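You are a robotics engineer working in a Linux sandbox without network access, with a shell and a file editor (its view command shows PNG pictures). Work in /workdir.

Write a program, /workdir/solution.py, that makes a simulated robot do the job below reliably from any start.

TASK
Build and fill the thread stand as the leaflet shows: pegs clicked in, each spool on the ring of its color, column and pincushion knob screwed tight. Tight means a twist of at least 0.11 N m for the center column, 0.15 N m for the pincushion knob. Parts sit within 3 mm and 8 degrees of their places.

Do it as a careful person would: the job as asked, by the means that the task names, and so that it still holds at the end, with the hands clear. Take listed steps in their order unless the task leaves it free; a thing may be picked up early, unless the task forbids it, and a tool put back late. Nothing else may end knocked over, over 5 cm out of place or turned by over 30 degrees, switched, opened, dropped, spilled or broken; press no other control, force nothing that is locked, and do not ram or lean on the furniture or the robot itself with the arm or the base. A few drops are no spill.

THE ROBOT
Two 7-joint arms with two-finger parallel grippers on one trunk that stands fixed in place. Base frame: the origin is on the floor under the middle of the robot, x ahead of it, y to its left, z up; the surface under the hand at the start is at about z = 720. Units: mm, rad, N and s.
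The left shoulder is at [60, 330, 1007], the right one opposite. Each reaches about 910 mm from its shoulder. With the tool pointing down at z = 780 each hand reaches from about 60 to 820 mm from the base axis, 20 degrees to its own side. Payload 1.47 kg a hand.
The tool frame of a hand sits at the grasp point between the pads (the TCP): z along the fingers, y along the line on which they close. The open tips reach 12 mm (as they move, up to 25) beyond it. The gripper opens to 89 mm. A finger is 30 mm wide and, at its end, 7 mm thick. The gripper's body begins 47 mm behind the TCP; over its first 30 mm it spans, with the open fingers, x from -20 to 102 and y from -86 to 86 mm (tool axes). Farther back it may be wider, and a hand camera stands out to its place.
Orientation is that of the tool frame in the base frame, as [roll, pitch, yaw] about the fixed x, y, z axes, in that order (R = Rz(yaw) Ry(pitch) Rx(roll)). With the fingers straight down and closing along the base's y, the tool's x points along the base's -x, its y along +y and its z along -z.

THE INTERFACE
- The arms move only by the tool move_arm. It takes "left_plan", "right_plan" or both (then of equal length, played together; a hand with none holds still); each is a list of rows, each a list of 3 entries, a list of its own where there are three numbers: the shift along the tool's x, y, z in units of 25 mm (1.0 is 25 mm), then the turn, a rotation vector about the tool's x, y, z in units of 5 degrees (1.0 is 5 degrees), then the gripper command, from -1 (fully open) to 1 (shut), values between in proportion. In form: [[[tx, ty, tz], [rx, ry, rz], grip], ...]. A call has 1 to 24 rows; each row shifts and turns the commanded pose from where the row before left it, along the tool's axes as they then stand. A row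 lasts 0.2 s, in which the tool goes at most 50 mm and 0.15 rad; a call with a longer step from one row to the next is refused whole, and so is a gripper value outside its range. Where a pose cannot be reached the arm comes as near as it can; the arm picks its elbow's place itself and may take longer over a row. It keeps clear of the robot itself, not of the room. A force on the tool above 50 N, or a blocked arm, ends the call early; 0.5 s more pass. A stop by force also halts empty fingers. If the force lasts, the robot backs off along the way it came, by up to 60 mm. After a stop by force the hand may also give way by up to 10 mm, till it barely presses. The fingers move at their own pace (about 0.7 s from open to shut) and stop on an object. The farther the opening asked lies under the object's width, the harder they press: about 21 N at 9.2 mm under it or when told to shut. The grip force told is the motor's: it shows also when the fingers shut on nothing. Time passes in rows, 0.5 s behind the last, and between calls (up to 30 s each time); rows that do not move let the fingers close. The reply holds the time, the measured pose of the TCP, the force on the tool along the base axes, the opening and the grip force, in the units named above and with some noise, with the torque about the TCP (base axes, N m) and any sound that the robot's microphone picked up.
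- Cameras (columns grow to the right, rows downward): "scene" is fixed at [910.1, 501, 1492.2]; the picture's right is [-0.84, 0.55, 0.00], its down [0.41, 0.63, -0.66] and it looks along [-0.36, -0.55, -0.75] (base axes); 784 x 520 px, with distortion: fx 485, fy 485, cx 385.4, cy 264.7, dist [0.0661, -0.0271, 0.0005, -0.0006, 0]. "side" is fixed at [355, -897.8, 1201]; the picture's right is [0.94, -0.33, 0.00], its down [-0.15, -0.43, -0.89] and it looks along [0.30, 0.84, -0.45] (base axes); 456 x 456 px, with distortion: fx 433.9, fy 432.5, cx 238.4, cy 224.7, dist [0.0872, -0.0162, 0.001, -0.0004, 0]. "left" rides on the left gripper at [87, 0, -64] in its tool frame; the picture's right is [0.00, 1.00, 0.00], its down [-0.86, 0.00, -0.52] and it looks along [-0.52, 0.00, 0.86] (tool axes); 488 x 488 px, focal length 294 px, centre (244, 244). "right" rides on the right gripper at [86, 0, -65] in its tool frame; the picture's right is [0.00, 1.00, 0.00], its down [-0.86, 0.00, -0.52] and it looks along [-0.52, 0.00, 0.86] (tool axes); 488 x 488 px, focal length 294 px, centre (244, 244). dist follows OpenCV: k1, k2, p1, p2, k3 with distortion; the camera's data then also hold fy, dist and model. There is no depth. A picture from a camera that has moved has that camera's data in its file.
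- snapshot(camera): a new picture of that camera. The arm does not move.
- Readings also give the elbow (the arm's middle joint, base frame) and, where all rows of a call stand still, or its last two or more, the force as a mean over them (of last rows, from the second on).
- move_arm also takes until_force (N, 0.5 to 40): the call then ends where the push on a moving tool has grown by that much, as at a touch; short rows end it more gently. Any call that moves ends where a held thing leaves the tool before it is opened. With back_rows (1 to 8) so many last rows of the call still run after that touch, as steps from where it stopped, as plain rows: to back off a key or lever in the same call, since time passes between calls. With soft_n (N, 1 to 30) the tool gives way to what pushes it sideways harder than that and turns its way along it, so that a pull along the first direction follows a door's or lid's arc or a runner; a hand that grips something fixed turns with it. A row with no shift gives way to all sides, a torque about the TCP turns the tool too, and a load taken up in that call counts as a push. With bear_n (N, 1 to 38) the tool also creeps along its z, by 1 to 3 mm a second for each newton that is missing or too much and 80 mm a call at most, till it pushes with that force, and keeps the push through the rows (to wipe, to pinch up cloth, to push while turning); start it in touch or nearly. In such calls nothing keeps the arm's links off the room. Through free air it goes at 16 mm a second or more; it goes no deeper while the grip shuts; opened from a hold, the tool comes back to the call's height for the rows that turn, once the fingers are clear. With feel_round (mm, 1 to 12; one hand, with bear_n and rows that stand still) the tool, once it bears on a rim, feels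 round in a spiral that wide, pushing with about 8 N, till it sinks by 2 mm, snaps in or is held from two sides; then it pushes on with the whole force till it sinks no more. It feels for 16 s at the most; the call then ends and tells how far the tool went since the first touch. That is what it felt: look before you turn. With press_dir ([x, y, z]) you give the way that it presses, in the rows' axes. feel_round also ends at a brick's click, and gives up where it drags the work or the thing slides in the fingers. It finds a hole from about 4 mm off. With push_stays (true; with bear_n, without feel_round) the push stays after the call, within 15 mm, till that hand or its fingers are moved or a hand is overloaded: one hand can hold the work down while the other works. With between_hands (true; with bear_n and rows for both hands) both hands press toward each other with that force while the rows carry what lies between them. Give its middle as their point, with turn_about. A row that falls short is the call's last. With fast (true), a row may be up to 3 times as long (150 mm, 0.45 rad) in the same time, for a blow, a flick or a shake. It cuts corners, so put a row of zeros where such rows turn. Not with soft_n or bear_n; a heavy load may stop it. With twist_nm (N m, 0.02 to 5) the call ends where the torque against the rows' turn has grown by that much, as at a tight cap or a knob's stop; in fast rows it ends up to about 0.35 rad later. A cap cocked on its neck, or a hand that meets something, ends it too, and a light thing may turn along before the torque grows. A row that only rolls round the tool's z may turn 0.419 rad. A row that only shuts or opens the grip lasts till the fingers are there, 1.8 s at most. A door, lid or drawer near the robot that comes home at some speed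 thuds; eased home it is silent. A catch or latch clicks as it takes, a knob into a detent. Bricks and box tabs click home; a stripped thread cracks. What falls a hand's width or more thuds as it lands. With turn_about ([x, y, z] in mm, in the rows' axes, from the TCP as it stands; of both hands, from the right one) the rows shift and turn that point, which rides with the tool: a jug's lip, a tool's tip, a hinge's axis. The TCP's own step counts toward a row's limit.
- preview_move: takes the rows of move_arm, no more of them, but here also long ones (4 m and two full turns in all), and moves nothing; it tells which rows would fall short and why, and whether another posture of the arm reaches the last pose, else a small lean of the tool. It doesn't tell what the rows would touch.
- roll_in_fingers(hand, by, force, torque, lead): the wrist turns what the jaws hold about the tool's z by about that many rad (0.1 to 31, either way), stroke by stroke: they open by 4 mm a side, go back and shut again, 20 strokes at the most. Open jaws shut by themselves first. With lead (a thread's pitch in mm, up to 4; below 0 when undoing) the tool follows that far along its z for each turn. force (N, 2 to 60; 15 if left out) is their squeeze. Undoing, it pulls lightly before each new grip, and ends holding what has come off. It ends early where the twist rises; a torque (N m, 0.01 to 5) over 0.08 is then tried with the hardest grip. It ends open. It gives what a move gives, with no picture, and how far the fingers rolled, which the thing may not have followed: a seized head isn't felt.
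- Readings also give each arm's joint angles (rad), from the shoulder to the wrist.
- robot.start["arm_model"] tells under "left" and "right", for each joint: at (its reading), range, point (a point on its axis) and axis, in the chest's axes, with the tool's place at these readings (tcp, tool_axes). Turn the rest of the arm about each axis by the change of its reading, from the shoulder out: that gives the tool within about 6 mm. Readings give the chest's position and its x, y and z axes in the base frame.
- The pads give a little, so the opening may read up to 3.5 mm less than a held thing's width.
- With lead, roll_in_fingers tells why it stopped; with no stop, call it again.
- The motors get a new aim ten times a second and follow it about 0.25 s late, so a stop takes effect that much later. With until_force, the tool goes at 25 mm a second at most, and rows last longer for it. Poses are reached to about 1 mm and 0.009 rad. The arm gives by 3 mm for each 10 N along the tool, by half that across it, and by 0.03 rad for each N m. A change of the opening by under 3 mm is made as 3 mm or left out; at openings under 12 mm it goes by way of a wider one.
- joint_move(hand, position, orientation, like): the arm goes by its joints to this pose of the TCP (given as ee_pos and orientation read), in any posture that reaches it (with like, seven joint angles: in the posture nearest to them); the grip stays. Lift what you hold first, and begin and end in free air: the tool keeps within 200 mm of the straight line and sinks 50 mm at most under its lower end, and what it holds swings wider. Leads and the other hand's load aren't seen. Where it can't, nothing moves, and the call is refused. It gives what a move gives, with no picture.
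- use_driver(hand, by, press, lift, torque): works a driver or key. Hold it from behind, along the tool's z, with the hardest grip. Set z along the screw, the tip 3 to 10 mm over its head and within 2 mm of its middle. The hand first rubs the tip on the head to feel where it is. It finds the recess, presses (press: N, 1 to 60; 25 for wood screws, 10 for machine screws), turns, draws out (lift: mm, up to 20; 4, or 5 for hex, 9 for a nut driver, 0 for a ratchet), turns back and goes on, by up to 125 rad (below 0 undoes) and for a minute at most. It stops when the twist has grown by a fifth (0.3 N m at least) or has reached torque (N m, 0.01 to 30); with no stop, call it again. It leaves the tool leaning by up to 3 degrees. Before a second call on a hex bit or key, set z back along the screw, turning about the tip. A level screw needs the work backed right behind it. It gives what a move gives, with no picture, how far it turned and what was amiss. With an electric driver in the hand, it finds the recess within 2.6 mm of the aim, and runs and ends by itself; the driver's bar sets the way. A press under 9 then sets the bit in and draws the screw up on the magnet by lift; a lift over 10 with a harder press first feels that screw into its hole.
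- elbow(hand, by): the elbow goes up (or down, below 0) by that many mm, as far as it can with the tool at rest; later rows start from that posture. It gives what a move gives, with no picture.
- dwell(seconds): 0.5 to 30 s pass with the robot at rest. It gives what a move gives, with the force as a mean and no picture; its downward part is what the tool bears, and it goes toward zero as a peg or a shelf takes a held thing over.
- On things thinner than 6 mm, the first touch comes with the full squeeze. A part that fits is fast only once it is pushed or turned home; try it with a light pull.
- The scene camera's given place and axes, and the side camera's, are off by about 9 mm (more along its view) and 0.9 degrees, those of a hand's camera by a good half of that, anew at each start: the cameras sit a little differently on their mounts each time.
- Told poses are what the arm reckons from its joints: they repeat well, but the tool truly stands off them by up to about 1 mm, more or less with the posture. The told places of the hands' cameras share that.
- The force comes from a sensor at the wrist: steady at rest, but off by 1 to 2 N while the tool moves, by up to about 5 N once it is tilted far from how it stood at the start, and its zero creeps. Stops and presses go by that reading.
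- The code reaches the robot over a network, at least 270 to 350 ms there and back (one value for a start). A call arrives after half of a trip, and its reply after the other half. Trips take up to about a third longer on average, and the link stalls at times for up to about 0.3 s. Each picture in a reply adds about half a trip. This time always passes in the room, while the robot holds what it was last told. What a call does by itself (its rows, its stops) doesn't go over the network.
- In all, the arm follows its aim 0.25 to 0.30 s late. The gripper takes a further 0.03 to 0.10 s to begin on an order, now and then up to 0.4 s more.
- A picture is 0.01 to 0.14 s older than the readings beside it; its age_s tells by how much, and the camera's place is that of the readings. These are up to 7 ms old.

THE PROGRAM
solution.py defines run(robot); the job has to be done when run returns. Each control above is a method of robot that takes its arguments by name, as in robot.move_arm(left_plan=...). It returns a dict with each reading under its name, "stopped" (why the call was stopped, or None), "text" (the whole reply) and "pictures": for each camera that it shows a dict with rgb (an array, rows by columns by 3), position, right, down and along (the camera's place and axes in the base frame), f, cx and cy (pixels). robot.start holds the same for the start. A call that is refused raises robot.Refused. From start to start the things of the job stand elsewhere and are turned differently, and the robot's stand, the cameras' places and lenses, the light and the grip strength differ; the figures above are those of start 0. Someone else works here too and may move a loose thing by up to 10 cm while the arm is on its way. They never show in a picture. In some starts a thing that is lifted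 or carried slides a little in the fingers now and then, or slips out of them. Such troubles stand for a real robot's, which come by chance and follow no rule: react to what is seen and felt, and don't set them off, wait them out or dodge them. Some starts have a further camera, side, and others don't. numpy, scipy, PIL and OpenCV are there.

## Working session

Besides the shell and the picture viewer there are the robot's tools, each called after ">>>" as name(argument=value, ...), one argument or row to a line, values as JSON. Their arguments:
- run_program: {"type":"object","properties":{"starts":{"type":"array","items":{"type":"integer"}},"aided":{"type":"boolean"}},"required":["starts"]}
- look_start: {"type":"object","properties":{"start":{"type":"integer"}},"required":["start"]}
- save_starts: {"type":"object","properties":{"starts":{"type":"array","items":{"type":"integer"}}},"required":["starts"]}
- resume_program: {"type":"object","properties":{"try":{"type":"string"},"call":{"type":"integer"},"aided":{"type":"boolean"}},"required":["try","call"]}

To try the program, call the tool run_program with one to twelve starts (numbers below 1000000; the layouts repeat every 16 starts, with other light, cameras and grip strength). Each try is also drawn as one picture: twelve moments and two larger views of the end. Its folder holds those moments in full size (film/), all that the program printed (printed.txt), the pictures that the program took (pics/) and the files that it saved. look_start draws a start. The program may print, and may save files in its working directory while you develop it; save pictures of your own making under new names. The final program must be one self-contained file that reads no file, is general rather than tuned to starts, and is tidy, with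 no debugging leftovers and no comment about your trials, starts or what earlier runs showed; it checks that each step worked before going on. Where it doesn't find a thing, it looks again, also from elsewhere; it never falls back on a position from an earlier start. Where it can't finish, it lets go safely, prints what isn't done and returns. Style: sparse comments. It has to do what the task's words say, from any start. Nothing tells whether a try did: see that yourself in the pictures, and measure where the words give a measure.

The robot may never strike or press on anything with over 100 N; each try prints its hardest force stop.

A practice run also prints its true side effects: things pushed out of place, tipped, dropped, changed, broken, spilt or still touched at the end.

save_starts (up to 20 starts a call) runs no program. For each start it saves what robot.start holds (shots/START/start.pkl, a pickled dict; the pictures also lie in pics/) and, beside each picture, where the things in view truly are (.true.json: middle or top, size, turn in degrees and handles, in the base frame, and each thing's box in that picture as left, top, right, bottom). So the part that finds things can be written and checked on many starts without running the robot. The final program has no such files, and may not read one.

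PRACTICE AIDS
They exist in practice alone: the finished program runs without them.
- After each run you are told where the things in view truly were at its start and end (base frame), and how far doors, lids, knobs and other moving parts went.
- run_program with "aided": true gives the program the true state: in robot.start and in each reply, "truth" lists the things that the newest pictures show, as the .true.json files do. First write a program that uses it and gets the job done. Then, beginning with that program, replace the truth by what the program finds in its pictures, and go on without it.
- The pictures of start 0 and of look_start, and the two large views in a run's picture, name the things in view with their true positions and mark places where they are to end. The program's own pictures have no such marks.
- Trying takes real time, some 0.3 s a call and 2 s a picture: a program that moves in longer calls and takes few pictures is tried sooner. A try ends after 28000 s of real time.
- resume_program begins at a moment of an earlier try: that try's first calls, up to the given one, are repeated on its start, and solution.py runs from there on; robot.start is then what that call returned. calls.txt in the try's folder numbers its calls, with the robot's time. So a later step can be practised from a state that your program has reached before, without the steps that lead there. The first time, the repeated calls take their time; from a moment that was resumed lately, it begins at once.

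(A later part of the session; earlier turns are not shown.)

>>> run_program(
  starts=[0],
  aided=true,
)

```text
start 0: the program ran to its end; ended at 20 s after 15 calls; force stops 0; side effects: none; picture: runs/002_start0/film.png
truly, at the start (base frame, mm): red wooden spool middle [594.0, -271.0, 748.0], turned 13.0 degrees; orange wooden spool middle [651.0, 77.0, 748.0], turned -70.0 degrees; yellow wooden spool middle [598.0, 304.0, 748.0], turned -108.0 degrees; green wooden spool middle [490.0, -120.0, 748.0], turned 53.0 degrees; blue wooden spool middle [595.0, -395.0, 748.0], turned -180.0 degrees; purple wooden spool middle [460.0, 82.0, 745.0], turned 138.0 degrees; bobbin tier middle [790.0, 191.0, 736.0], turned 11.0 degrees; wound bobbin middle [524.0, 244.0, 732.0], turned 175.0 degrees; wound bobbin middle [581.0, 205.0, 732.0], turned -89.0 degrees; wound bobbin middle [594.0, -488.0, 732.0], turned 107.0 degrees; wound bobbin middle [638.0, -447.0, 732.0], turned 51.0 degrees; center column middle [767.0, -146.0, 737.0], turned -130.0 degrees; spool peg middle [550.0, 35.0, 759.0], turned 180.0 degrees; spool peg middle [550.0, -265.0, 759.0], turned 180.0 degrees; spool peg middle [550.0, 85.0, 759.0], turned 180.0 degrees; spool peg middle [550.0, -315.0, 759.0], turned 180.0 degrees
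truly, at the end (base frame, mm): red wooden spool middle [594.0, -271.0, 748.0], turned 13.0 degrees; orange wooden spool middle [651.0, 77.0, 748.0], turned -70.0 degrees; yellow wooden spool middle [598.0, 304.0, 748.0], turned -108.0 degrees; green wooden spool middle [490.0, -120.0, 748.0], turned 53.0 degrees; blue wooden spool middle [595.0, -395.0, 748.0], turned -180.0 degrees; purple wooden spool middle [460.0, 82.0, 745.0], turned 138.0 degrees; bobbin tier middle [790.0, 191.0, 736.0], turned 11.0 degrees; wound bobbin middle [524.0, 244.0, 732.0], turned 175.0 degrees; wound bobbin middle [581.0, 205.0, 732.0], turned -89.0 degrees; wound bobbin middle [594.0, -488.0, 732.0], turned 107.0 degrees; wound bobbin middle [638.0, -447.0, 732.0], turned 51.0 degrees; center column middle [767.0, -146.0, 737.0], turned -130.0 degrees; spool peg middle [550.0, 35.0, 759.0], turned 180.0 degrees; spool peg middle [550.0, -265.0, 759.0], turned 180.0 degrees; spool peg middle [550.0, 85.0, 759.0], turned 180.0 degrees; spool peg middle [550.0, -315.0, 759.0], turned 180.0 degrees
: [-22.1, 399.0, 1284.9]
right_ee_pos: [414.2, -206.4, 1037.8]
right_orientation: [-3.141, -0.002, 3.133]
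right_ft_force: [-0.2, -0.2, 0.1]
right_wrist_torque: [0.03, -0.02, 0.0]
right_gripper_width: 88.8
right_grip_force: 0.0
right_joint angles: [1.398, -0.579, -0.834, 2.168, -0.422, 1.405, -2.407]
right_elbow: [76.0, -466.1, 1271.0]
left joints allow a turn about the tool's z of: [1.047, -6.283]
chest position: [0.4, 0.0, 1006.9]
chest axes: [[1.0, 0.0001, 0.0], [-0.0001, 1.0, 0.0], [0.0, 0.0, 1.0]]
dict_keys(['stopped', 'text', 'clock', 'left_ee_pos', 'left_orientation', 'left_ft_force', 'left_wrist_torque', 'left_gripper_width', 'left_grip_force', 'left_joint angles', 'left_elbow', 'right_ee_pos', 'right_orientation', 'right_ft_force', 'right_wrist_torque', 'right_gripper_width', 'right_grip_force', 'right_joint angles', 'right_elbow', "left joints allow a turn about the tool's z of", 'chest position', 'chest axes', 'truth', 'pictures'])
go right [ 727.7 -125.  1032.3] -> [728.2, -125.3, 1032.8] [3.141, 0.496, -3.141] None [] clock 4.6 wall 3.0
go right [ 878.2 -230.  1011.6] -> [859.1, -218.9, 1013.4] [-3.138, 0.508, -3.14] None [] clock 7.3 wall 4.2
go right [ 878.2  -20.  1011.6] -> [858.8, -213.8, 1013.6] [-3.138, 0.51, -3.14] None [] clock 8.9 wall 2.1
go right [832.  -20.  931.6] -> [839.3, -88.5, 960.5] [3.135, 0.506, 3.138] None [] clock 11.3 wall 3.1
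go right [ 832.  -230.   931.6] -> [832.0, -227.3, 930.9] [-3.141, 0.499, 3.141] None [] clock 14.5 wall 4.2
go right [ 800.3 -230.   876.6] -> [800.9, -231.9, 877.7] [-3.141, 0.499, 3.141] None [] clock 17.1 wall 4.8
go right [800.3 -20.  876.6] -> [799.3, -19.7, 875.9] [-3.14, 0.497, -3.14] None [] clock 19.7 wall 4.6
clock: 19.7
left_ee_pos: [399.7, 350.6, 1000.0]
left_orientation: [-3.142, 0.0, -3.141]
left_ft_force: [-0.2, -0.2, 0.0]
left_wrist_torque: [0.02, -0.04, 0.0]
left_gripper_width: 88.8
left_grip_force: 0.1
left_joint angles: [0.48, -0.522, -0.454, 2.381, -0.232, 1.246, -2.985]
left_elbow: [-22.9, 399.1, 1285.0]
right_ee_pos: [799.3, -19.7, 875.9]
right_orientation: [-3.14, 0.497, -3.14]
right_ft_force: [-0.2, 0.3, 0.5]
right_wrist_torque: [-0.02, 0.01, -0.04]
right_gripper_width: 88.8
right_grip_force: 0.0
right_joint angles: [0.478, 1.033, -0.079, 0.902, -0.209, 0.766, -2.569]
right_elbow: [309.2, -205.1, 1112.0]
right joints allow a turn about the tool's z of: [5.934, -0.524]
chest position: [0.4, 0.1, 1006.9]
chest axes: [[1.0, 0.0001, 0.0], [-0.0001, 1.0, 0.0], [0.0, 0.0, 1.0]]
```

```bash
cd /workdir; ls -R runs/002_start0 | head -60; head -c 1500 runs/002_start0/printed.txt; cat runs/002_start0/calls.txt | cut -c1-250; python3 -c "
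from PIL import Image
for i in range(7):
    im=Image.open(f'runs/002_start0/leaf{i}.png').rotate(180).resize((1220,1220),Image.LANCZOS); im.save(f'tmp/leaf{i}.png')
"
```

```text
runs/002_start0:
calls.txt
film
film.png
leaf0.pkl
leaf0.png
leaf1.pkl
leaf1.png
leaf2.pkl
leaf2.png
leaf3.pkl
leaf3.png
leaf4.pkl
leaf4.png
leaf5.pkl
leaf5.png
leaf6.pkl
leaf6.png
pics
printed.txt
solution.py

runs/002_start0/film:
00_0s.png
01_0s.png
02_7s.png
03_7s.png
04_7s.png
05_14s.png
06_14s.png
07_20s.png
08_20s.png
09_20s.png
10_20s.png
11_20s.png

runs/002_start0/pics:
000_left.json
000_left.png
000_right.json
000_right.png
000_scene.json
000_scene.png
000_side.json
000_side.png
003_right.json
003_right.png
006_right.json
006_right.png
008_right.json
008_right.png
010_right.json
010_right.png
013_right.json
013_right.png
015_right.json
015_right.png
018_right.json
018_right.png
/workdir/runs/002_start0 ['.link', 'solution.py', 'printed.txt', 'pics']
go left [ 400  350 1000] -> [400.1, 350.4, 1000.0] [-3.14, 0.0, -3.141] None [] clock 2.1 wall 2.6
clock: 2.1
left_ee_pos: [400.1, 350.4, 1000.0]
left_orientation: [-3.14, 0.0, -3.141]
left_ft_force: [0.0, 0.0, 0.1]
left_wrist_torque: [0.01, 0.0, 0.0]
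left_gripper_width: 88.8
left_grip_force: 0.1
left_joint angles: [0.482, -0.52, -0.456, 2.381, -0.23, 1.244, -2.986]
left_elbow: [-22.1, 399.0, 1284.9]
right_ee_pos: [414.2, -206.4, 1037.8]
right_orientation: [-3.141, -0.002, 3.133]
right_ft_force: [-0.2, -0.2, 0.1]
right_wrist_torque: [0.03, -0.02, 0.0]
right_gripper_width: 88.8
right_grip_force: 0.0
right_joint angles: [1.398, -0.579, -0.834, 2.168, -0.422, 1.405, -2.407]
right_elbow: [76.0, -466.1, 1271.0]
left joints allow a turn about the tool's z of: [1.047, -6.283]
chest position: [0.4, 0.0, 1006.9]
chest axes: [[1.0, 0.0001, 0.0], [-0.0001, 1.0, 0.0], [0.0, 0.0, 1.0]]
dict_keys(['stopped', 'text', 'clock', 'left_ee_pos', 'left_orientation', 'left_ft_force', 'left_wrist_torque', 'left_gripper_width', 'left_grip_force', 'left_joint angles', 'left_elbow', 'right_ee_pos', 'right_orientation', 'right_ft_force', 'right_wrist_torque', 'right_gripper_width', 'right_grip_force', 'right_joint angles', 'right_elbow', "left joints allow a turn about the tool's z of", 'chest position', 'chest axes', 'truth', 'pictures'])
go right [ 727.7 -125.  1032.3] -> [728.2, -125.3, 1032.8] [3.141, 0.496, -3.141] None [] cl1 2.1 s move_arm
2 4.6 s move_arm
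3 4.9 s snapshot
4 7.3 s move_arm
5 7.5 s snapshot
6 8.9 s move_arm
7 9.2 s snapshot
8 11.3 s move_arm
9 11.6 s snapshot
10 14.5 s move_arm
11 14.8 s snapshot
12 17.1 s move_arm
13 17.4 s snapshot
14 19.7 s move_arm
15 20.0 s snapshot
```

View /workdir/tmp/leaf0.png

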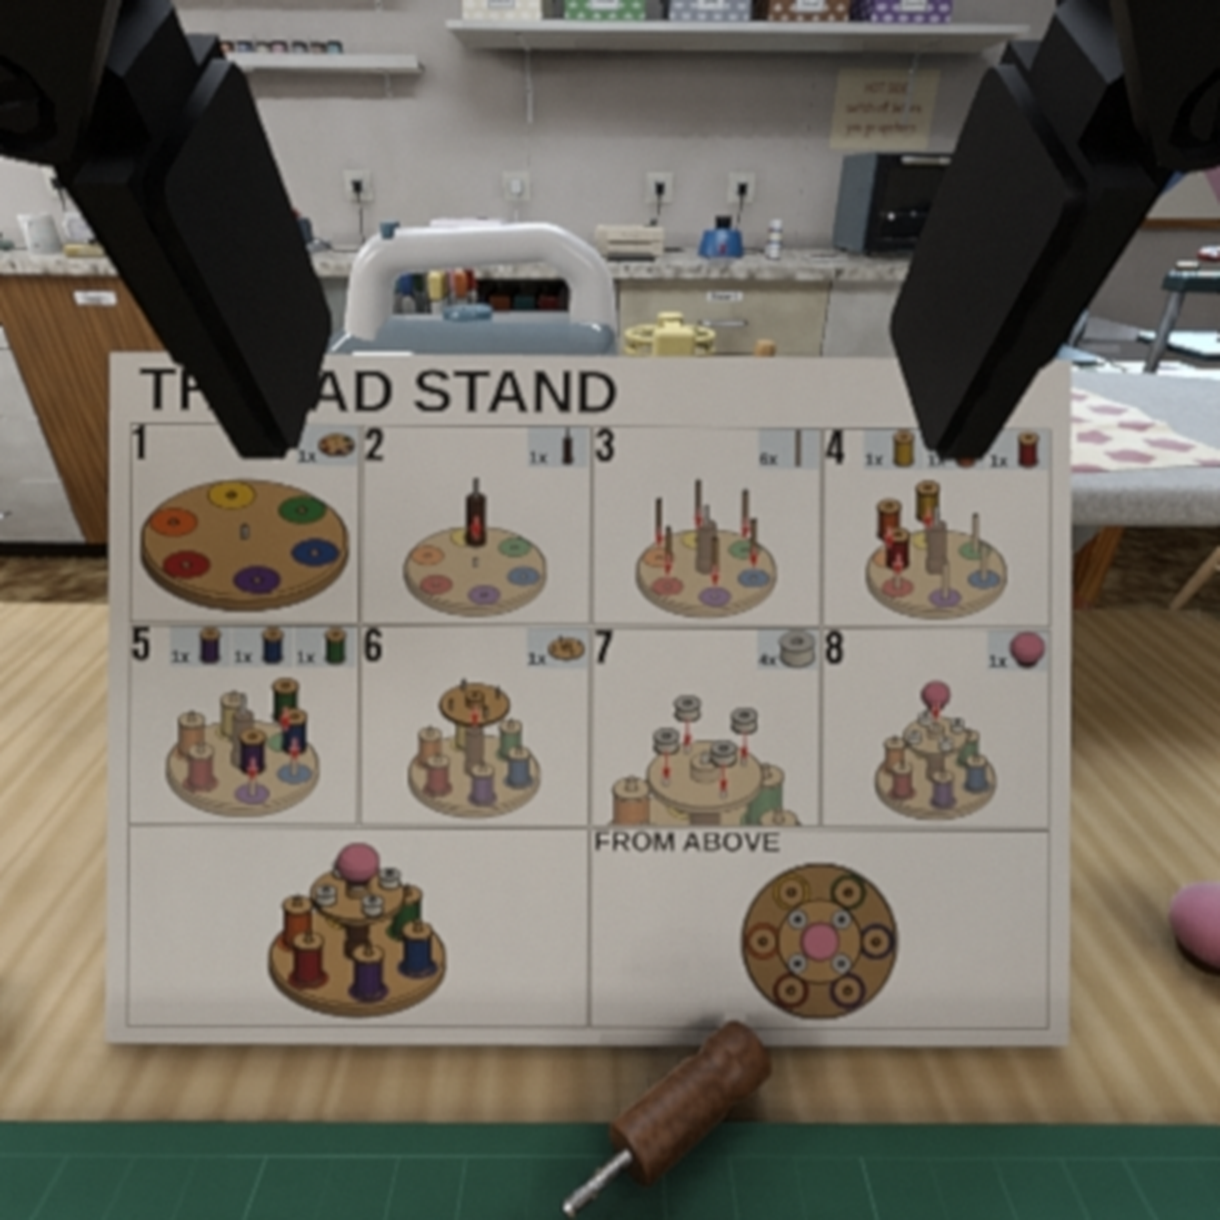

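View /workdir/tmp/leaf4.png

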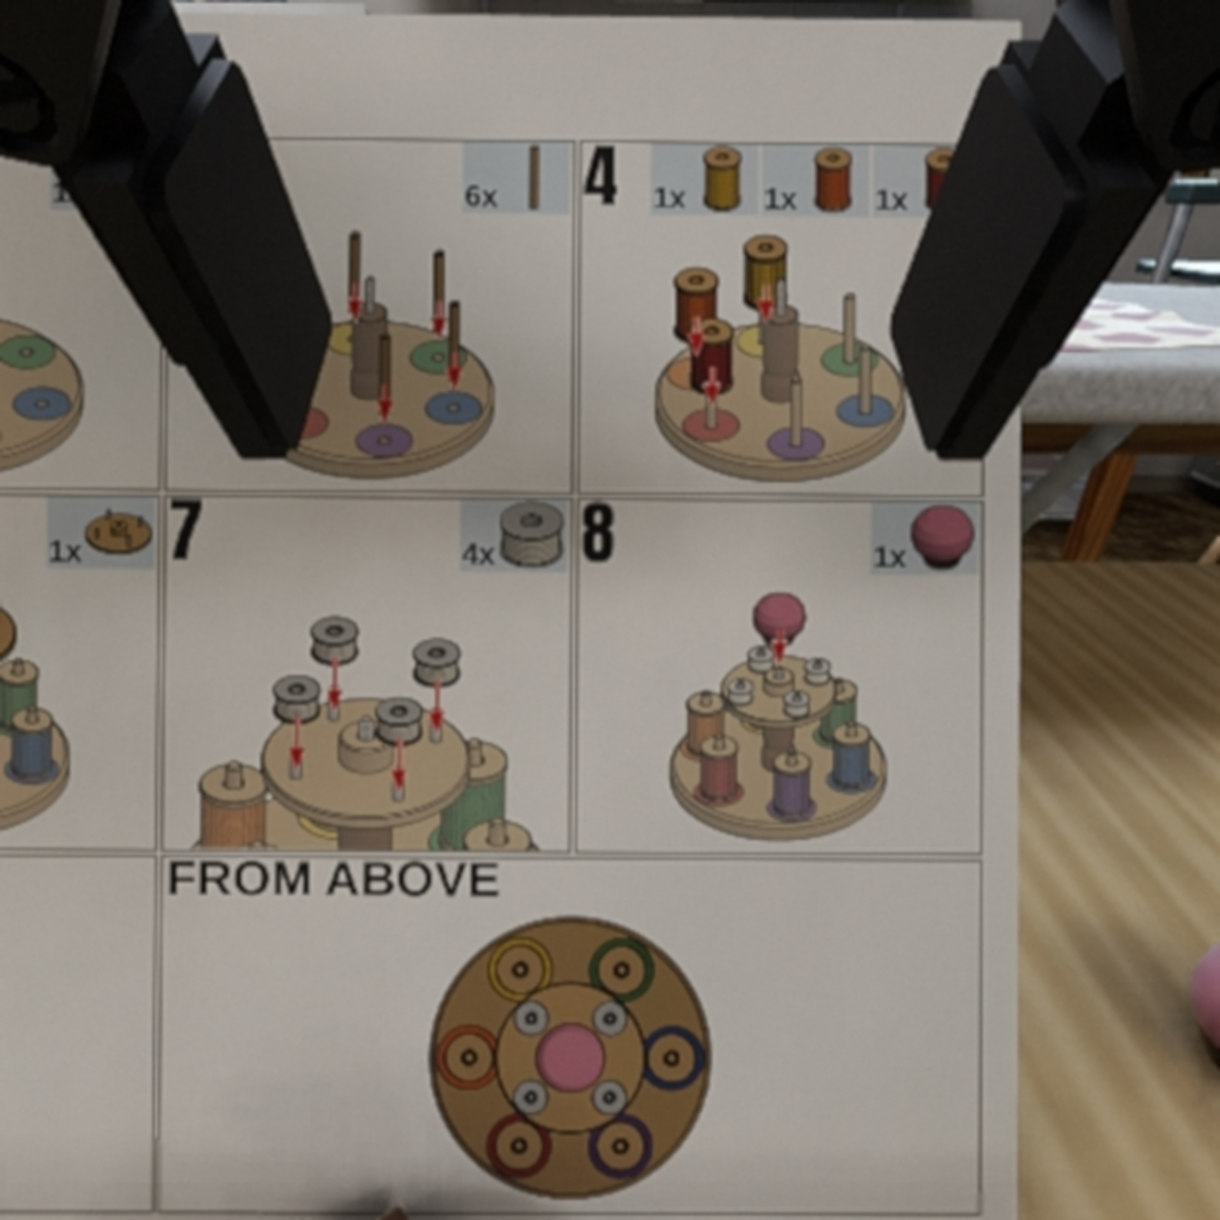

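View /workdir/tmp/leaf6.png

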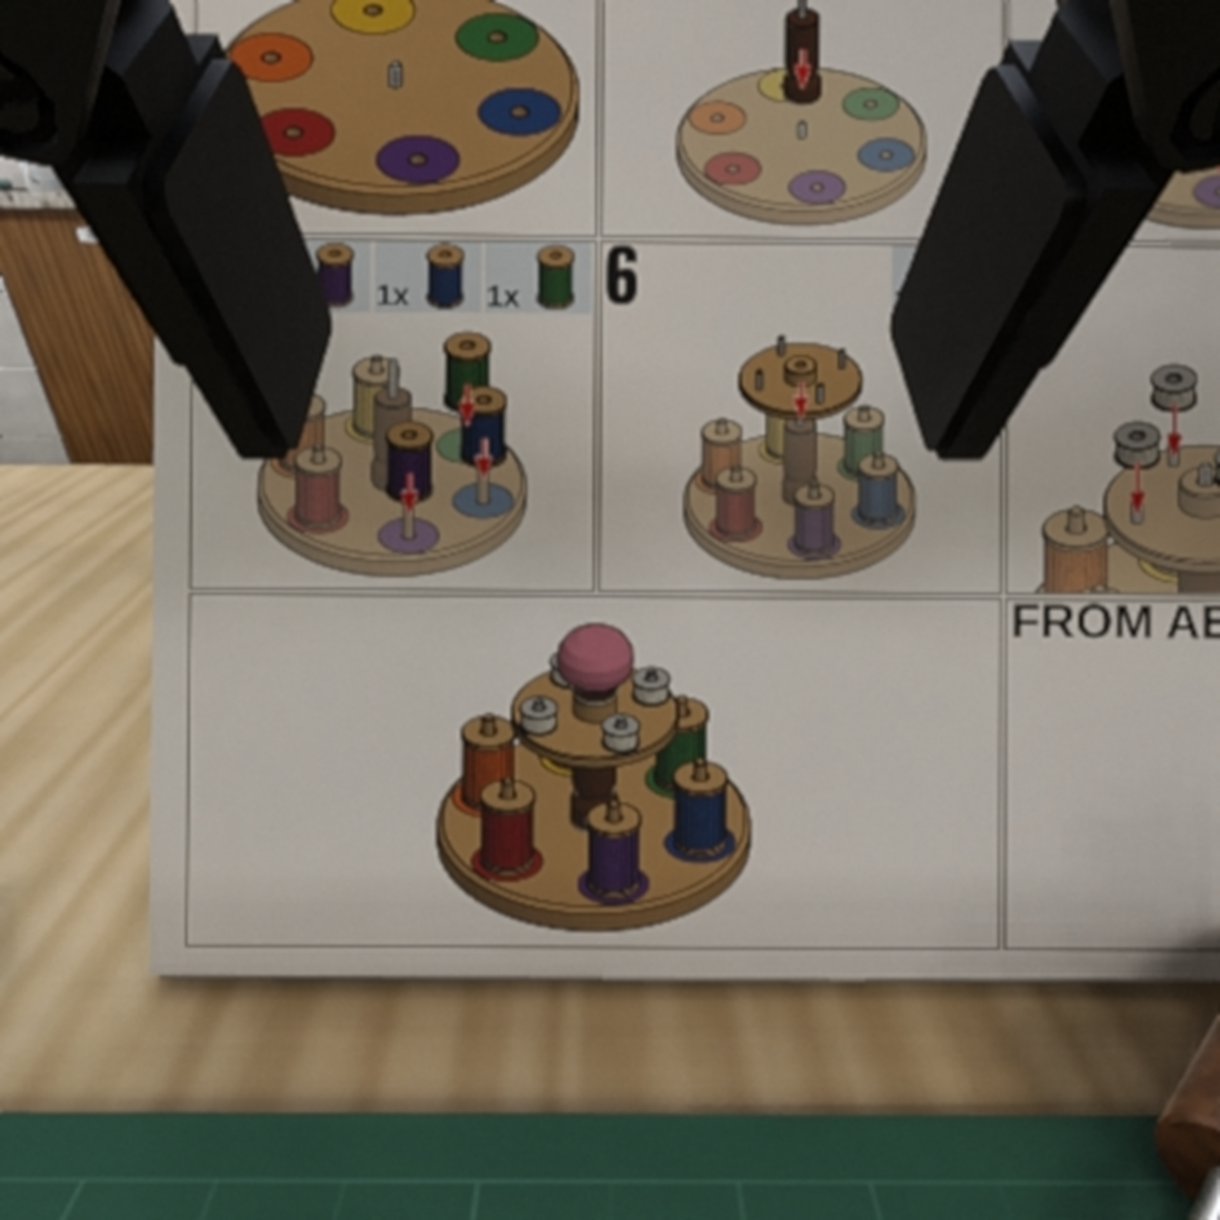

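```bash
cd /workdir; cat > dev/base0.py <<'EOF'
import time, pickle, os
import numpy as np
from scipy.spatial.transform import Rotation as Rot
from PIL import Image

def pose_of(r, hand):
    return np.array(r[hand + '_ee_pos'], float), Rot.from_euler('xyz', r[hand + '_orientation']).as_matrix()

def down(yaw=0.0, pitch=0.0):
    R0 = np.diag([-1.0, 1.0, -1.0])
    return Rot.from_euler('z', yaw).as_matrix() @ Rot.from_euler('y', -pitch).as_matrix() @ R0

class Bot:
    def __init__(s, robot):
        s.r = robot
        s.last = robot.start
        s.grip = {'left': -1.0, 'right': -1.0}
        s.cmd = {h: pose_of(s.last, h) for h in s.grip}
        s.n = 0
    def pose(s, h):
        return pose_of(s.last, h)
    def rows(s, p, R, pts, grip, step=45.0, turn=0.14):
        out = []
        for q, Q in pts:
            rv = Rot.from_matrix(R.T @ Q).as_rotvec()
            n = int(max(1, np.ceil(np.linalg.norm(q - p) / step), np.ceil(np.linalg.norm(rv) / turn)))
            d = (q - p) / n
            for i in range(n):
                out.append([list(map(float, R.T @ d / 25)), list(map(float, np.degrees(rv / n) / 5)), float(grip)])
                R = R @ Rot.from_rotvec(rv / n).as_matrix()
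            p = q
        return out
    def show(s, tag, h):
        r = s.last
        print(tag, h, r[h + '_ee_pos'], r[h + '_orientation'], 'F', r[h + '_ft_force'], 'T', r[h + '_wrist_torque'], 'w', r[h + '_gripper_width'], r[h + '_grip_force'], r['stopped'], 'clock', r['clock'])
        std = ('clock', 'left_', 'right_', 'chest', 'left joints', 'right joints')
        for l in r['text'].split('\n'):
            if not l.startswith(std): print('    |', l)
    def go(s, h, p, R=None, grip=None, step=45.0, still=0, **kw):
        p0, R0 = s.cmd[h]
        if grip is not None: s.grip[h] = grip
        p = np.array(p, float); R = R0 if R is None else R
        rows = s.rows(p0, R0, [(p, R)], s.grip[h], step) + [[[0,0,0],[0,0,0],s.grip[h]]] * still
        s.cmd[h] = (p, R)
        while rows:
            s.last = s.r.move_arm(**{h + '_plan': rows[:24]}, **kw)
            rows = rows[24:]
            s.show('go %s' % np.round(p, 1), h)
            if s.last['stopped']: break
        if s.last['stopped'] or np.linalg.norm(s.pose(h)[0] - p) > 6: s.cmd[h] = s.pose(h)
        return s.last
    def snap(s, cam, name):
        r = s.r.snapshot(camera=cam)
        pic = dict(r['pictures'][cam])
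        pic['reply'] = {k: v for k, v in r.items() if k != 'pictures'}
        pic['cam'] = cam
        if cam + '_ee_pos' in r:
            s.last = r
            s.show('snap ' + name, cam)
        pickle.dump(pic, open(name + '.pkl', 'wb'))
        Image.fromarray(pic['rgb']).save(name + '.png')
        return pic
    def view(s, h, P, dist, yaw, pitch, name, **kw):
        R = down(yaw, pitch)
        c = np.array(P, float) - dist * (R @ np.array([-0.52, 0, 0.86]))
        s.go(h, c - R @ np.array([87, 0, -64]), R, still=2, **kw)
        return s.snap(h, name)
EOF
cat dev/base0.py > solution.py; cat >> solution.py <<'EOF'

def run(robot):
    b = Bot(robot)
    b.go('left', [400, 400, 1000], down())
    r = robot.snapshot(camera='right'); print(r.keys(), r['text'])
    B = [650, -65, 740]
    i = 0
    for dist, yaw, pitch in [(260, 0, 0), (180, 0, 0), (180, 0.9, 0), (180, 0, -0.3), (180, -0.9, 0), (190, -1.6, 0), (190, -2.4, 0), (180, -1.2, -0.3), (170, 0, 0.35)]:
        b.view('right', B, dist, yaw, pitch, f'cal{i}'); i += 1
    b.view('right', [550, -265, 770], 190, 0, 0, 'peg0')
    b.view('right', [550, -265, 770], 190, -0.8, 0, 'peg1')
    b.view('right', [607, -334, 760], 170, -0.8, 0, 'spool0')
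    b.view('right', [667, -416, 730], 180, 0, 0, 'bob0')
    b.view('right', [750, -470, 738], 160, 0, 0, 'col0')
    b.view('right', [750, -470, 738], 160, 0.8, 0, 'col1')
    b.view('right', [700, -260, 748], 180, 0.8, 0, 'knob0')
    b.view('right', [700, -260, 748], 170, 0.0, 0.4, 'knob1')
    b.go('right', [500, -330, 950], down())
    for k, g in enumerate([-0.5, 0, 0.3, 0.55, 0.85, 1]):
        b.go('right', [500, -330, 950], grip=g, still=3)
        b.snap('right', f'fing{k}')
    for d in [0.3, 0.6, 0.9, 1.5, 2.0, 1.5, 1.0]:
        b.go('right', [500 + d, -330 + d, 950 + d], still=1)
        b.last = robot.dwell(seconds=0.5); b.show('dwell', 'right')
    b.view('left', [734, 87, 740], 160, 0, 0, 'tier0')
    b.view('left', [734, 87, 740], 160, -0.8, 0.3, 'tier1')
    b.go('left', [500, 100, 950], down(-np.pi / 2 + 0.2, 0.0))
    b.go('left', [500, -130, 950], down(-np.pi / 2, 1.0))
    b.snap('left', 'other0')
EOF
```

```text
(no output)
```

>>> run_program(
  starts=[2],
  aided=true,
)

```text
start 2: the program ran to its end; ended at 94 s after 70 calls; force stops 0; side effects: none; picture: runs/003_start2/film.png
truly, at the start (base frame, mm): red wooden spool middle [512.0, -357.0, 748.0], turned 62.0 degrees; orange wooden spool middle [592.0, -213.0, 748.0], turned -27.0 degrees; yellow wooden spool middle [600.0, 321.0, 748.0], turned -102.0 degrees; green wooden spool middle [568.0, -391.0, 748.0], turned -77.0 degrees; blue wooden spool middle [607.0, -334.0, 748.0], turned -155.0 degrees; purple wooden spool middle [440.0, -65.0, 735.0], turned -82.0 degrees; bobbin tier middle [734.0, 87.0, 737.0], turned -174.0 degrees; wound bobbin middle [490.0, 246.0, 732.0], turned -161.0 degrees; wound bobbin middle [539.0, 223.0, 732.0],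 turned -91.0 degrees; wound bobbin middle [681.0, -391.0, 732.0], turned 61.0 degrees; wound bobbin middle [653.0, -441.0, 732.0], turned 158.0 degrees; center column middle [750.0, -470.0, 738.0], turned -23.0 degrees; spool peg middle [550.0, 85.0, 759.0], turned 180.0 degrees; spool peg middle [550.0, -215.0, 759.0], turned 180.0 degrees; spool peg middle [550.0, 135.0, 759.0], turned 180.0 degrees; spool peg middle [550.0, -265.0, 759.0], turned 180.0 degrees
truly, at the end (base frame, mm): red wooden spool middle [512.0, -357.0, 748.0], turned 62.0 degrees; orange wooden spool middle [592.0, -213.0, 748.0], turned -27.0 degrees; yellow wooden spool middle [600.0, 321.0, 748.0], turned -102.0 degrees; green wooden spool middle [568.0, -391.0, 748.0], turned -77.0 degrees; blue wooden spool middle [607.0, -334.0, 748.0], turned -155.0 degrees; purple wooden spool middle [440.0, -65.0, 735.0], turned -82.0 degrees; bobbin tier middle [734.0, 87.0, 737.0], turned -174.0 degrees; wound bobbin middle [490.0, 246.0, 732.0], turned -161.0 degrees; wound bobbin middle [539.0, 223.0, 732.0], turned -91.0 degrees; wound bobbin middle [681.0, -391.0, 732.0], turned 61.0 degrees; wound bobbin middle [653.0, -441.0, 732.0], turned 158.0 degrees; center column middle [750.0, -470.0, 738.0], turned -23.0 degrees; spool peg middle [550.0, 85.0, 759.0], turned 180.0 degrees; spool peg middle [550.0, -215.0, 759.0], turned 180.0 degrees; spool peg middle [550.0, 135.0, 759.0], turned 180.0 degrees; spool peg middle [550.0, -265.0, 759.0], turned 180.0 degrees
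0.1] T [-0.03, -0.01, 0.0] w 0.0 22.3 None clock 69.0
go [ 500.6 -329.4  950.6] right [501.7, -327.8, 951.1] [3.14, -0.007, -3.14] F [0.2, 0.0, -0.1] T [0.01, 0.01, 0.0] w 0.0 22.6 None clock 70.2
dwell right [501.6, -327.7, 951.0] [3.14, -0.007, -3.138] F [0.2, 0.1, 0.0] T [0.0, 0.01, 0.0] w 0.0 22.3 None clock 71.5
go [ 500.9 -329.1  950.9] right [501.7, -327.7, 952.1] [3.14, -0.007, -3.14] F [0.0, 0.0, -0.1] T [0.0, -0.01, 0.0] w 0.0 22.1 None clock 72.7
dwell right [501.6, -327.6, 952.0] [3.14, -0.007, -3.14] F [0.0, 0.0, -0.1] T [-0.01, 0.0, -0.01] w 0.0 22.3 None clock 74.0
go [ 501.5 -328.5  951.5] right [502.5, -326.9, 952.2] [3.14, -0.007, -3.14] F [0.2, 0.0, 0.2] T [0.01, 0.01, 0.0] w 0.0 22.4 None clock 75.2
dwell right [502.5, -326.9, 952.2] [3.14, -0.007, -3.14] F [0.1, 0.0, 0.0] T [0.02, 0.01, 0.0] w 0.0 22.5 None clock 76.5
go [ 502. -328.  952.] right [502.5, -326.9, 953.2] [3.14, -0.007, -3.14] F [0.2, 0.1, 0.0] T [0.0, 0.03, 0.0] w 0.0 22.4 None clock 77.7
dwell right [502.5, -326.9, 953.1] [3.14, -0.007, -3.14] F [0.2, 0.1, 0.1] T [0.0, 0.02, 0.0] w 0.0 22.1 None clock 79.0
go [ 501.5 -328.5  951.5] right [502.5, -326.9, 953.1] [3.14, -0.007, -3.14] F [0.3, 0.1, 0.1] T [0.0, 0.03, 0.0] w 0.0 22.6 None clock 80.2
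dwell right [502.5, -326.9, 953.1] [3.14, -0.007, -3.14] F [0.2, 0.2, 0.0] T [-0.01, 0.02, 0.0] w 0.0 22.7 None clock 81.5
go [ 501. -329.  951.] right [501.5, -327.6, 951.9] [3.14, -0.007, -3.138] F [0.1, 0.1, 0.2] T [-0.01, 0.01, 0.01] w 0.0 22.4 None clock 82.7
dwell right [501.6, -327.7, 951.9] [3.14, -0.007, -3.14] F [0.1, 0.1, 0.1] T [0.0, 0.0, 0.01] w 0.0 22.4 None clock 84.0
go [737.8  87.  813.6] left [737.4, 87.1, 814.0] [-3.142, 0.0, -3.142] F [-0.2, 0.1, 0.1] T [-0.01, -0.03, 0.0] w 88.7 0.2 None clock 87.7
go [721.4 100.  811.4] left [721.5, 100.8, 811.9] [-3.14, 0.295, 2.355] F [-0.5, 0.0, 0.0] T [-0.01, -0.08, 0.02] w 88.7 0.1 None clock 90.9
go [500. 100. 950.] left [707.5, 101.3, 819.7] [3.138, 0.277, 2.325] F [-0.5, -0.1, 0.0] T [0.01, -0.07, 0.03] w 88.7 0.1 None clock 92.5
    | left hand out of reach, approached as far as the arm can: row 1 (row 1: joint 7 at its end (1 is at the shoulder); short by 28.0 mm and 0.07 rad)
go [ 500. -130.  950.] left [694.6, 87.2, 828.2] [-3.127, 0.321, 2.286] F [-0.3, 0.2, 0.4] T [-0.02, -0.04, 0.02] w 88.7 0.1 None clock 93.5
    | left hand out of reach, approached as far as the arm can: row 1 (row 1: joint 7 at its end (1 is at the shoulder); short by 21.0 mm and 0.07 rad)
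```

```bash
cd /workdir; ls runs; cut -c1-220 runs/*_start2/printed.txt
```

```text
002_start0
003_start2
go [ 400.  400. 1000.] left [400.1, 400.5, 999.5] [-3.14, 0.0, 3.14] F [0.2, 0.6, -0.1] T [-0.08, 0.03, 0.0] w 88.7 0.0 None clock 2.1
dict_keys(['stopped', 'text', 'taken', 'truth', 'pictures']) taken
go [601.8 -65.  899.6] right [602.3, -65.3, 898.7] [-3.14, 0.002, -3.141] F [0.1, 0.4, -0.1] T [-0.04, 0.01, -0.01] w 88.7 0.1 None clock 5.0
go [643.4 -65.  830.8] right [643.9, -65.9, 830.2] [-3.14, 0.002, -3.141] F [-0.1, -0.1, 0.1] T [0.02, -0.02, 0.0] w 88.7 0.0 None clock 7.2
go [645.9 -70.2 830.8] right [646.4, -71.0, 830.7] [3.141, -0.002, -2.243] F [-0.4, 0.3, -0.2] T [-0.02, -0.04, 0.01] w 88.7 0.1 None clock 10.5
go [670.5 -65.  828.7] right [665.1, -68.0, 829.2] [3.119, -0.244, -2.964] F [0.3, 0.0, 0.6] T [-0.02, 0.01, 0.01] w 88.7 0.1 None clock 13.1
    | right hand out of reach, approached as far as the arm can: row 6 (row 6: the arm is stretched; short by 3.0 mm and 0.052 rad)
go [645.9 -59.8 830.8] right [645.8, -58.6, 830.5] [-3.14, -0.004, 2.246] F [-0.1, 0.1, 0.0] T [-0.02, -0.01, 0.01] w 88.7 0.1 None clock 16.4
go [650.3 -53.2 839.4] right [649.9, -52.3, 838.9] [3.138, 0.0, 1.546] F [0.0, 0.1, 0.0] T [0.0, 0.0, 0.0] w 88.7 0.0 None clock 19.2
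go [658.7 -57.  839.4] right [658.4, -56.1, 839.2] [3.14, 0.002, 0.747] F [0.0, 0.2, -0.1] T [-0.02, -0.01, 0.0] w 88.7 0.1 None clock 22.2
go [657.4 -84.1 828.7] right [657.2, -83.1, 827.3] [-3.142, -0.299, 1.948] F [0.0, 0.2, 0.5] T [-0.05, -0.01, 0.0] w 88.7 0.0 None clock 25.9
go [620.5 -65.  816.7] right [619.5, -63.8, 816.2] [3.141, 0.349, -3.138] F [0.2, -0.3, -0.6] T [0.05, -0.02, 0.01] w 88.7 0.1 None clock 29.7
go [ 538.2 -265.   869.4] right [538.0, -264.3, 869.0] [-3.136, 0.001, 3.141] F [0.1, 0.0, -0.1] T [0.01, 0.01, 0.0] w 88.7 0.0 None clock 32.5
go [ 541.8 -256.5  869.4] right [541.5, -255.3, 868.5] [-3.14, 0.0, 2.342] F [-0.1, 0.1, -0.2] T [-0.01, -0.03, 0.0] w 88.7 0.2 None clock 35.5
go [ 606.  -333.   842.2] right [606.3, -331.6, 841.7] [-3.14, 0.0, 2.344] F [0.2, 0.0, -0.1] T [0.01, 0.02, 0.0] w 88.7 0.0 None clock 37.9
go [ 660.4 -416.   820.8] right [660.4, -415.1, 820.1] [3.14, 0.003, -3.14] F [0.0, -0.1, 0.0] T [0.02, -0.01, 0.0] w 88.7 0.1 None clock 40.9
go [ 753.8 -470.   811.6] right [754.1, -468.8, 811.1] [-3.138, 0.0, -3.14] F [0.1, -0.1, 0.0] T [0.03, 0.02, 0.01] w 88.7 0.2 None clock 43.3
go [ 752.6 -467.3  811.6] right [753.2, -467.8, 811.6] [-3.14, 0.002, -3.065] F [0.2, 0.1, 0.1] T [0.0, 0.03, 0.0] w 88.7 0.0 None clock 44.9
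    | right hand out of reach, approached as far as the arm can: row 1 (row 1: joint 7 at its end (1 is at the shoulder); short by 1.0 mm and 0.052 rad)
go [ 695.4 -264.7  838.8] right [766.3, -438.9, 815.4] [-3.137, 0.009, -3.07] F [0.3, -0.6, -0.1] T [0.06, 0.05, 0.0] w 88.7 0.0 None clock 46.9
    | right hand out of reach, approached as far as the arm can: row 1 (row 1: joint 7 at its end (1 is at the shoulder); short by 8.0 mm and 0.0 rad)
go [ 666.7 -260.   823.2] right [666.6, -257.9, 823.7] [-3.14, 0.398, -3.138] F [0.4, -0.4, -0.5] T [0.07, 0.02, 0.03] w 88.7 0.0 None clock 49.8
go [ 500. -330.  950.] right [500.5, -328.9, 951.2] [3.14, 0.007, -3.138] F [0.2, -0.3, 0.0] T [0.03, 0.02, 0.0] w 88.7 0.0 None clock 52.2
go [ 500. -330.  950.] right [500.3, -328.6, 951.0] [3.14, -0.007, -3.138] F [0.0, 0.1, -0.1] T [-0.01, -0.01, 0.0] w 66.7 0.1 None clock 54.0
go [ 500. -330.  950.] right [500.3, -328.6, 951.0] [3.14, -0.007, -3.138] F [0.1, 0.2, -0.1] T [-0.03, 0.01, 0.0] w 44.1 0.1 None clock 56.4
go [ 500. -330.  950.] right [500.3, -328.6, 951.0] [3.14, -0.007, -3.138] F [0.1, 0.2, 0.1] T [-0.03, 0.01, 0.0] w 30.7 0.1 None clock 58.8
go [ 500. -330.  950.] right [500.3, -328.6, 951.0] [3.14, -0.007, -3.138] F [0.1, 0.2, 0.1] T [-0.04, 0.0, 0.0] w 20.0 0.0 None clock 61.2
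go [ 500. -330.  950.] right [500.3, -328.6, 951.0] [3.14, -0.007, -3.138] F [0.1, 0.1, 0.0] T [-0.02, 0.0, 0.0] w 6.1 0.1 None clock 63.5
go [ 500. -330.  950.] right [500.3, -328.6, 951.0] [3.14, -0.007, -3.138] F [0.2, 0.1, 0.0] T [-0.01, 0.02, 0.0] w 0.0 22.1 None clock 65.9
go [ 500.3 -329.7  950.3] right [500.3, -328.6, 951.0] [3.14, -0.007, -3.138] F [0.1, 0.1, 0.0] T [-0.02, 0.0, 0.0] w 0.0 22.2 None clock 67.7
dwell right [500.3, -328.6, 951.0] [3.14, -0.007, -3.138] F [0.0, 0.2, -0.1] T [-0.03, -0.01, 0.0] w 0.0 22.3 None clock 69.0
go [ 500.6 -329.4  950.6] right [501.7, -327.8, 951.1] [3.14, -0.007, -3.14] F [0.2, 0.0, -0.1] T [0.01, 0.01, 0.0] w 0.0 22.6 None clock 70.2
dwell right [501.6, -327.7, 951.0] [3.14, -0.007, -3.138] F [0.2, 0.1, 0.0] T [0.0, 0.01, 0.0] w 0.0 22.3 None clock 71.5
go [ 500.9 -329.1  950.9] right [501.7, -327.7, 952.1] [3.14, -0.007, -3.14] F [0.0, 0.0, -0.1] T [0.0, -0.01, 0.0] w 0.0 22.1 None clock 72.7
dwell right [501.6, -327.6, 952.0] [3.14, -0.007, -3.14] F [0.0, 0.0, -0.1] T [-0.01, 0.0, -0.01] w 0.0 22.3 None clock 74.0
go [ 501.5 -328.5  951.5] right [502.5, -326.9, 952.2] [3.14, -0.007, -3.14] F [0.2, 0.0, 0.2] T [0.01, 0.01, 0.0] w 0.0 22.4 None clock 75.2
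dwell right [502.5, -326.9, 952.2] [3.14, -0.007, -3.14] F [0.1, 0.0, 0.0] T [0.02, 0.01, 0.0] w 0.0 22.5 None clock 76.5
go [ 502. -328.  952.] right [502.5, -326.9, 953.2] [3.14, -0.007, -3.14] F [0.2, 0.1, 0.0] T [0.0, 0.03, 0.0] w 0.0 22.4 None clock 77.7
dwell right [502.5, -326.9, 953.1] [3.14, -0.007, -3.14] F [0.2, 0.1, 0.1] T [0.0, 0.02, 0.0] w 0.0 22.1 None clock 79.0
go [ 501.5 -328.5  951.5] right [502.5, -326.9, 953.1] [3.14, -0.007, -3.14] F [0.3, 0.1, 0.1] T [0.0, 0.03, 0.0] w 0.0 22.6 None clock 80.2
dwell right [502.5, -326.9, 953.1] [3.14, -0.007, -3.14] F [0.2, 0.2, 0.0] T [-0.01, 0.02, 0.0] w 0.0 22.7 None clock 81.5
go [ 501. -329.  951.] right [501.5, -327.6, 951.9] [3.14, -0.007, -3.138] F [0.1, 0.1, 0.2] T [-0.01, 0.01, 0.01] w 0.0 22.4 None clock 82.7
dwell right [501.6, -327.7, 951.9] [3.14, -0.007, -3.14] F [0.1, 0.1, 0.1] T [0.0, 0.0, 0.01] w 0.0 22.4 None clock 84.0
go [737.8  87.  813.6] left [737.4, 87.1, 814.0] [-3.142, 0.0, -3.142] F [-0.2, 0.1, 0.1] T [-0.01, -0.03, 0.0] w 88.7 0.2 None clock 87.7
go [721.4 100.  811.4] left [721.5, 100.8, 811.9] [-3.14, 0.295, 2.355] F [-0.5, 0.0, 0.0] T [-0.01, -0.08, 0.02] w 88.7 0.1 None clock 90.9
go [500. 100. 950.] left [707.5, 101.3, 819.7] [3.138, 0.277, 2.325] F [-0.5, -0.1, 0.0] T [0.01, -0.07, 0.03] w 88.7 0.1 None clock 92.5
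    | left hand out of reach, approached as far as the arm can: row 1 (row 1: joint 7 at its end (1 is at the shoulder); short by 28.0 mm and 0.07 rad)
go [ 500. -130.  950.] left [694.6, 87.2, 828.2] [-3.127, 0.321, 2.286] F [-0.3, 0.2, 0.4] T [-0.02, -0.04, 0.02] w 88.7 0.1 None clock 93.5
    | left hand out of reach, approached as far as the arm can: row 1 (row 1: joint 7 at its end (1 is at the shoulder); short by 21.0 mm and 0.07 rad)
```

```bash
cd /workdir; cat > dev/sheet.py <<'EOF'
import sys, numpy as np
from PIL import Image, ImageDraw
def sheet(files, out, cols=3, scale=1.0, crop=None):
    ims=[]
    for f in files:
        im=Image.open(f).convert('RGB') if isinstance(f,str) else Image.fromarray(f)
        if crop: im=im.crop(crop)
        if scale!=1: im=im.resize((int(im.width*scale),int(im.height*scale)),Image.LANCZOS)
        if isinstance(f,str): ImageDraw.Draw(im).text((3,3),f.split('/')[-1],fill=(255,255,0))
        ims.append(im)
    w=max(i.width for i in ims); h=max(i.height for i in ims)
    rows=(len(ims)+cols-1)//cols
    S=Image.new('RGB',(w*min(cols,len(ims)),h*rows))
    for k,i in enumerate(ims): S.paste(i,((k%cols)*w,(k//cols)*h))
    S.save(out)
if __name__=='__main__':
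    crop=None
    a=sys.argv[1:]
    if a[0].startswith('crop='): crop=tuple(map(int,a[0][5:].split(','))); a=a[1:]
    sheet(a[3:],a[0],int(a[1]),float(a[2]),crop)
EOF
R=runs/003_start2; python3 dev/sheet.py tmp/a.png 3 1 $R/cal?.png; python3 dev/sheet.py tmp/b.png 3 1 $R/peg?.png $R/spool0.png $R/bob0.png $R/col0.png $R/knob1.png $R/tier?.png $R/fing3.png
```

```text
(no output)
```

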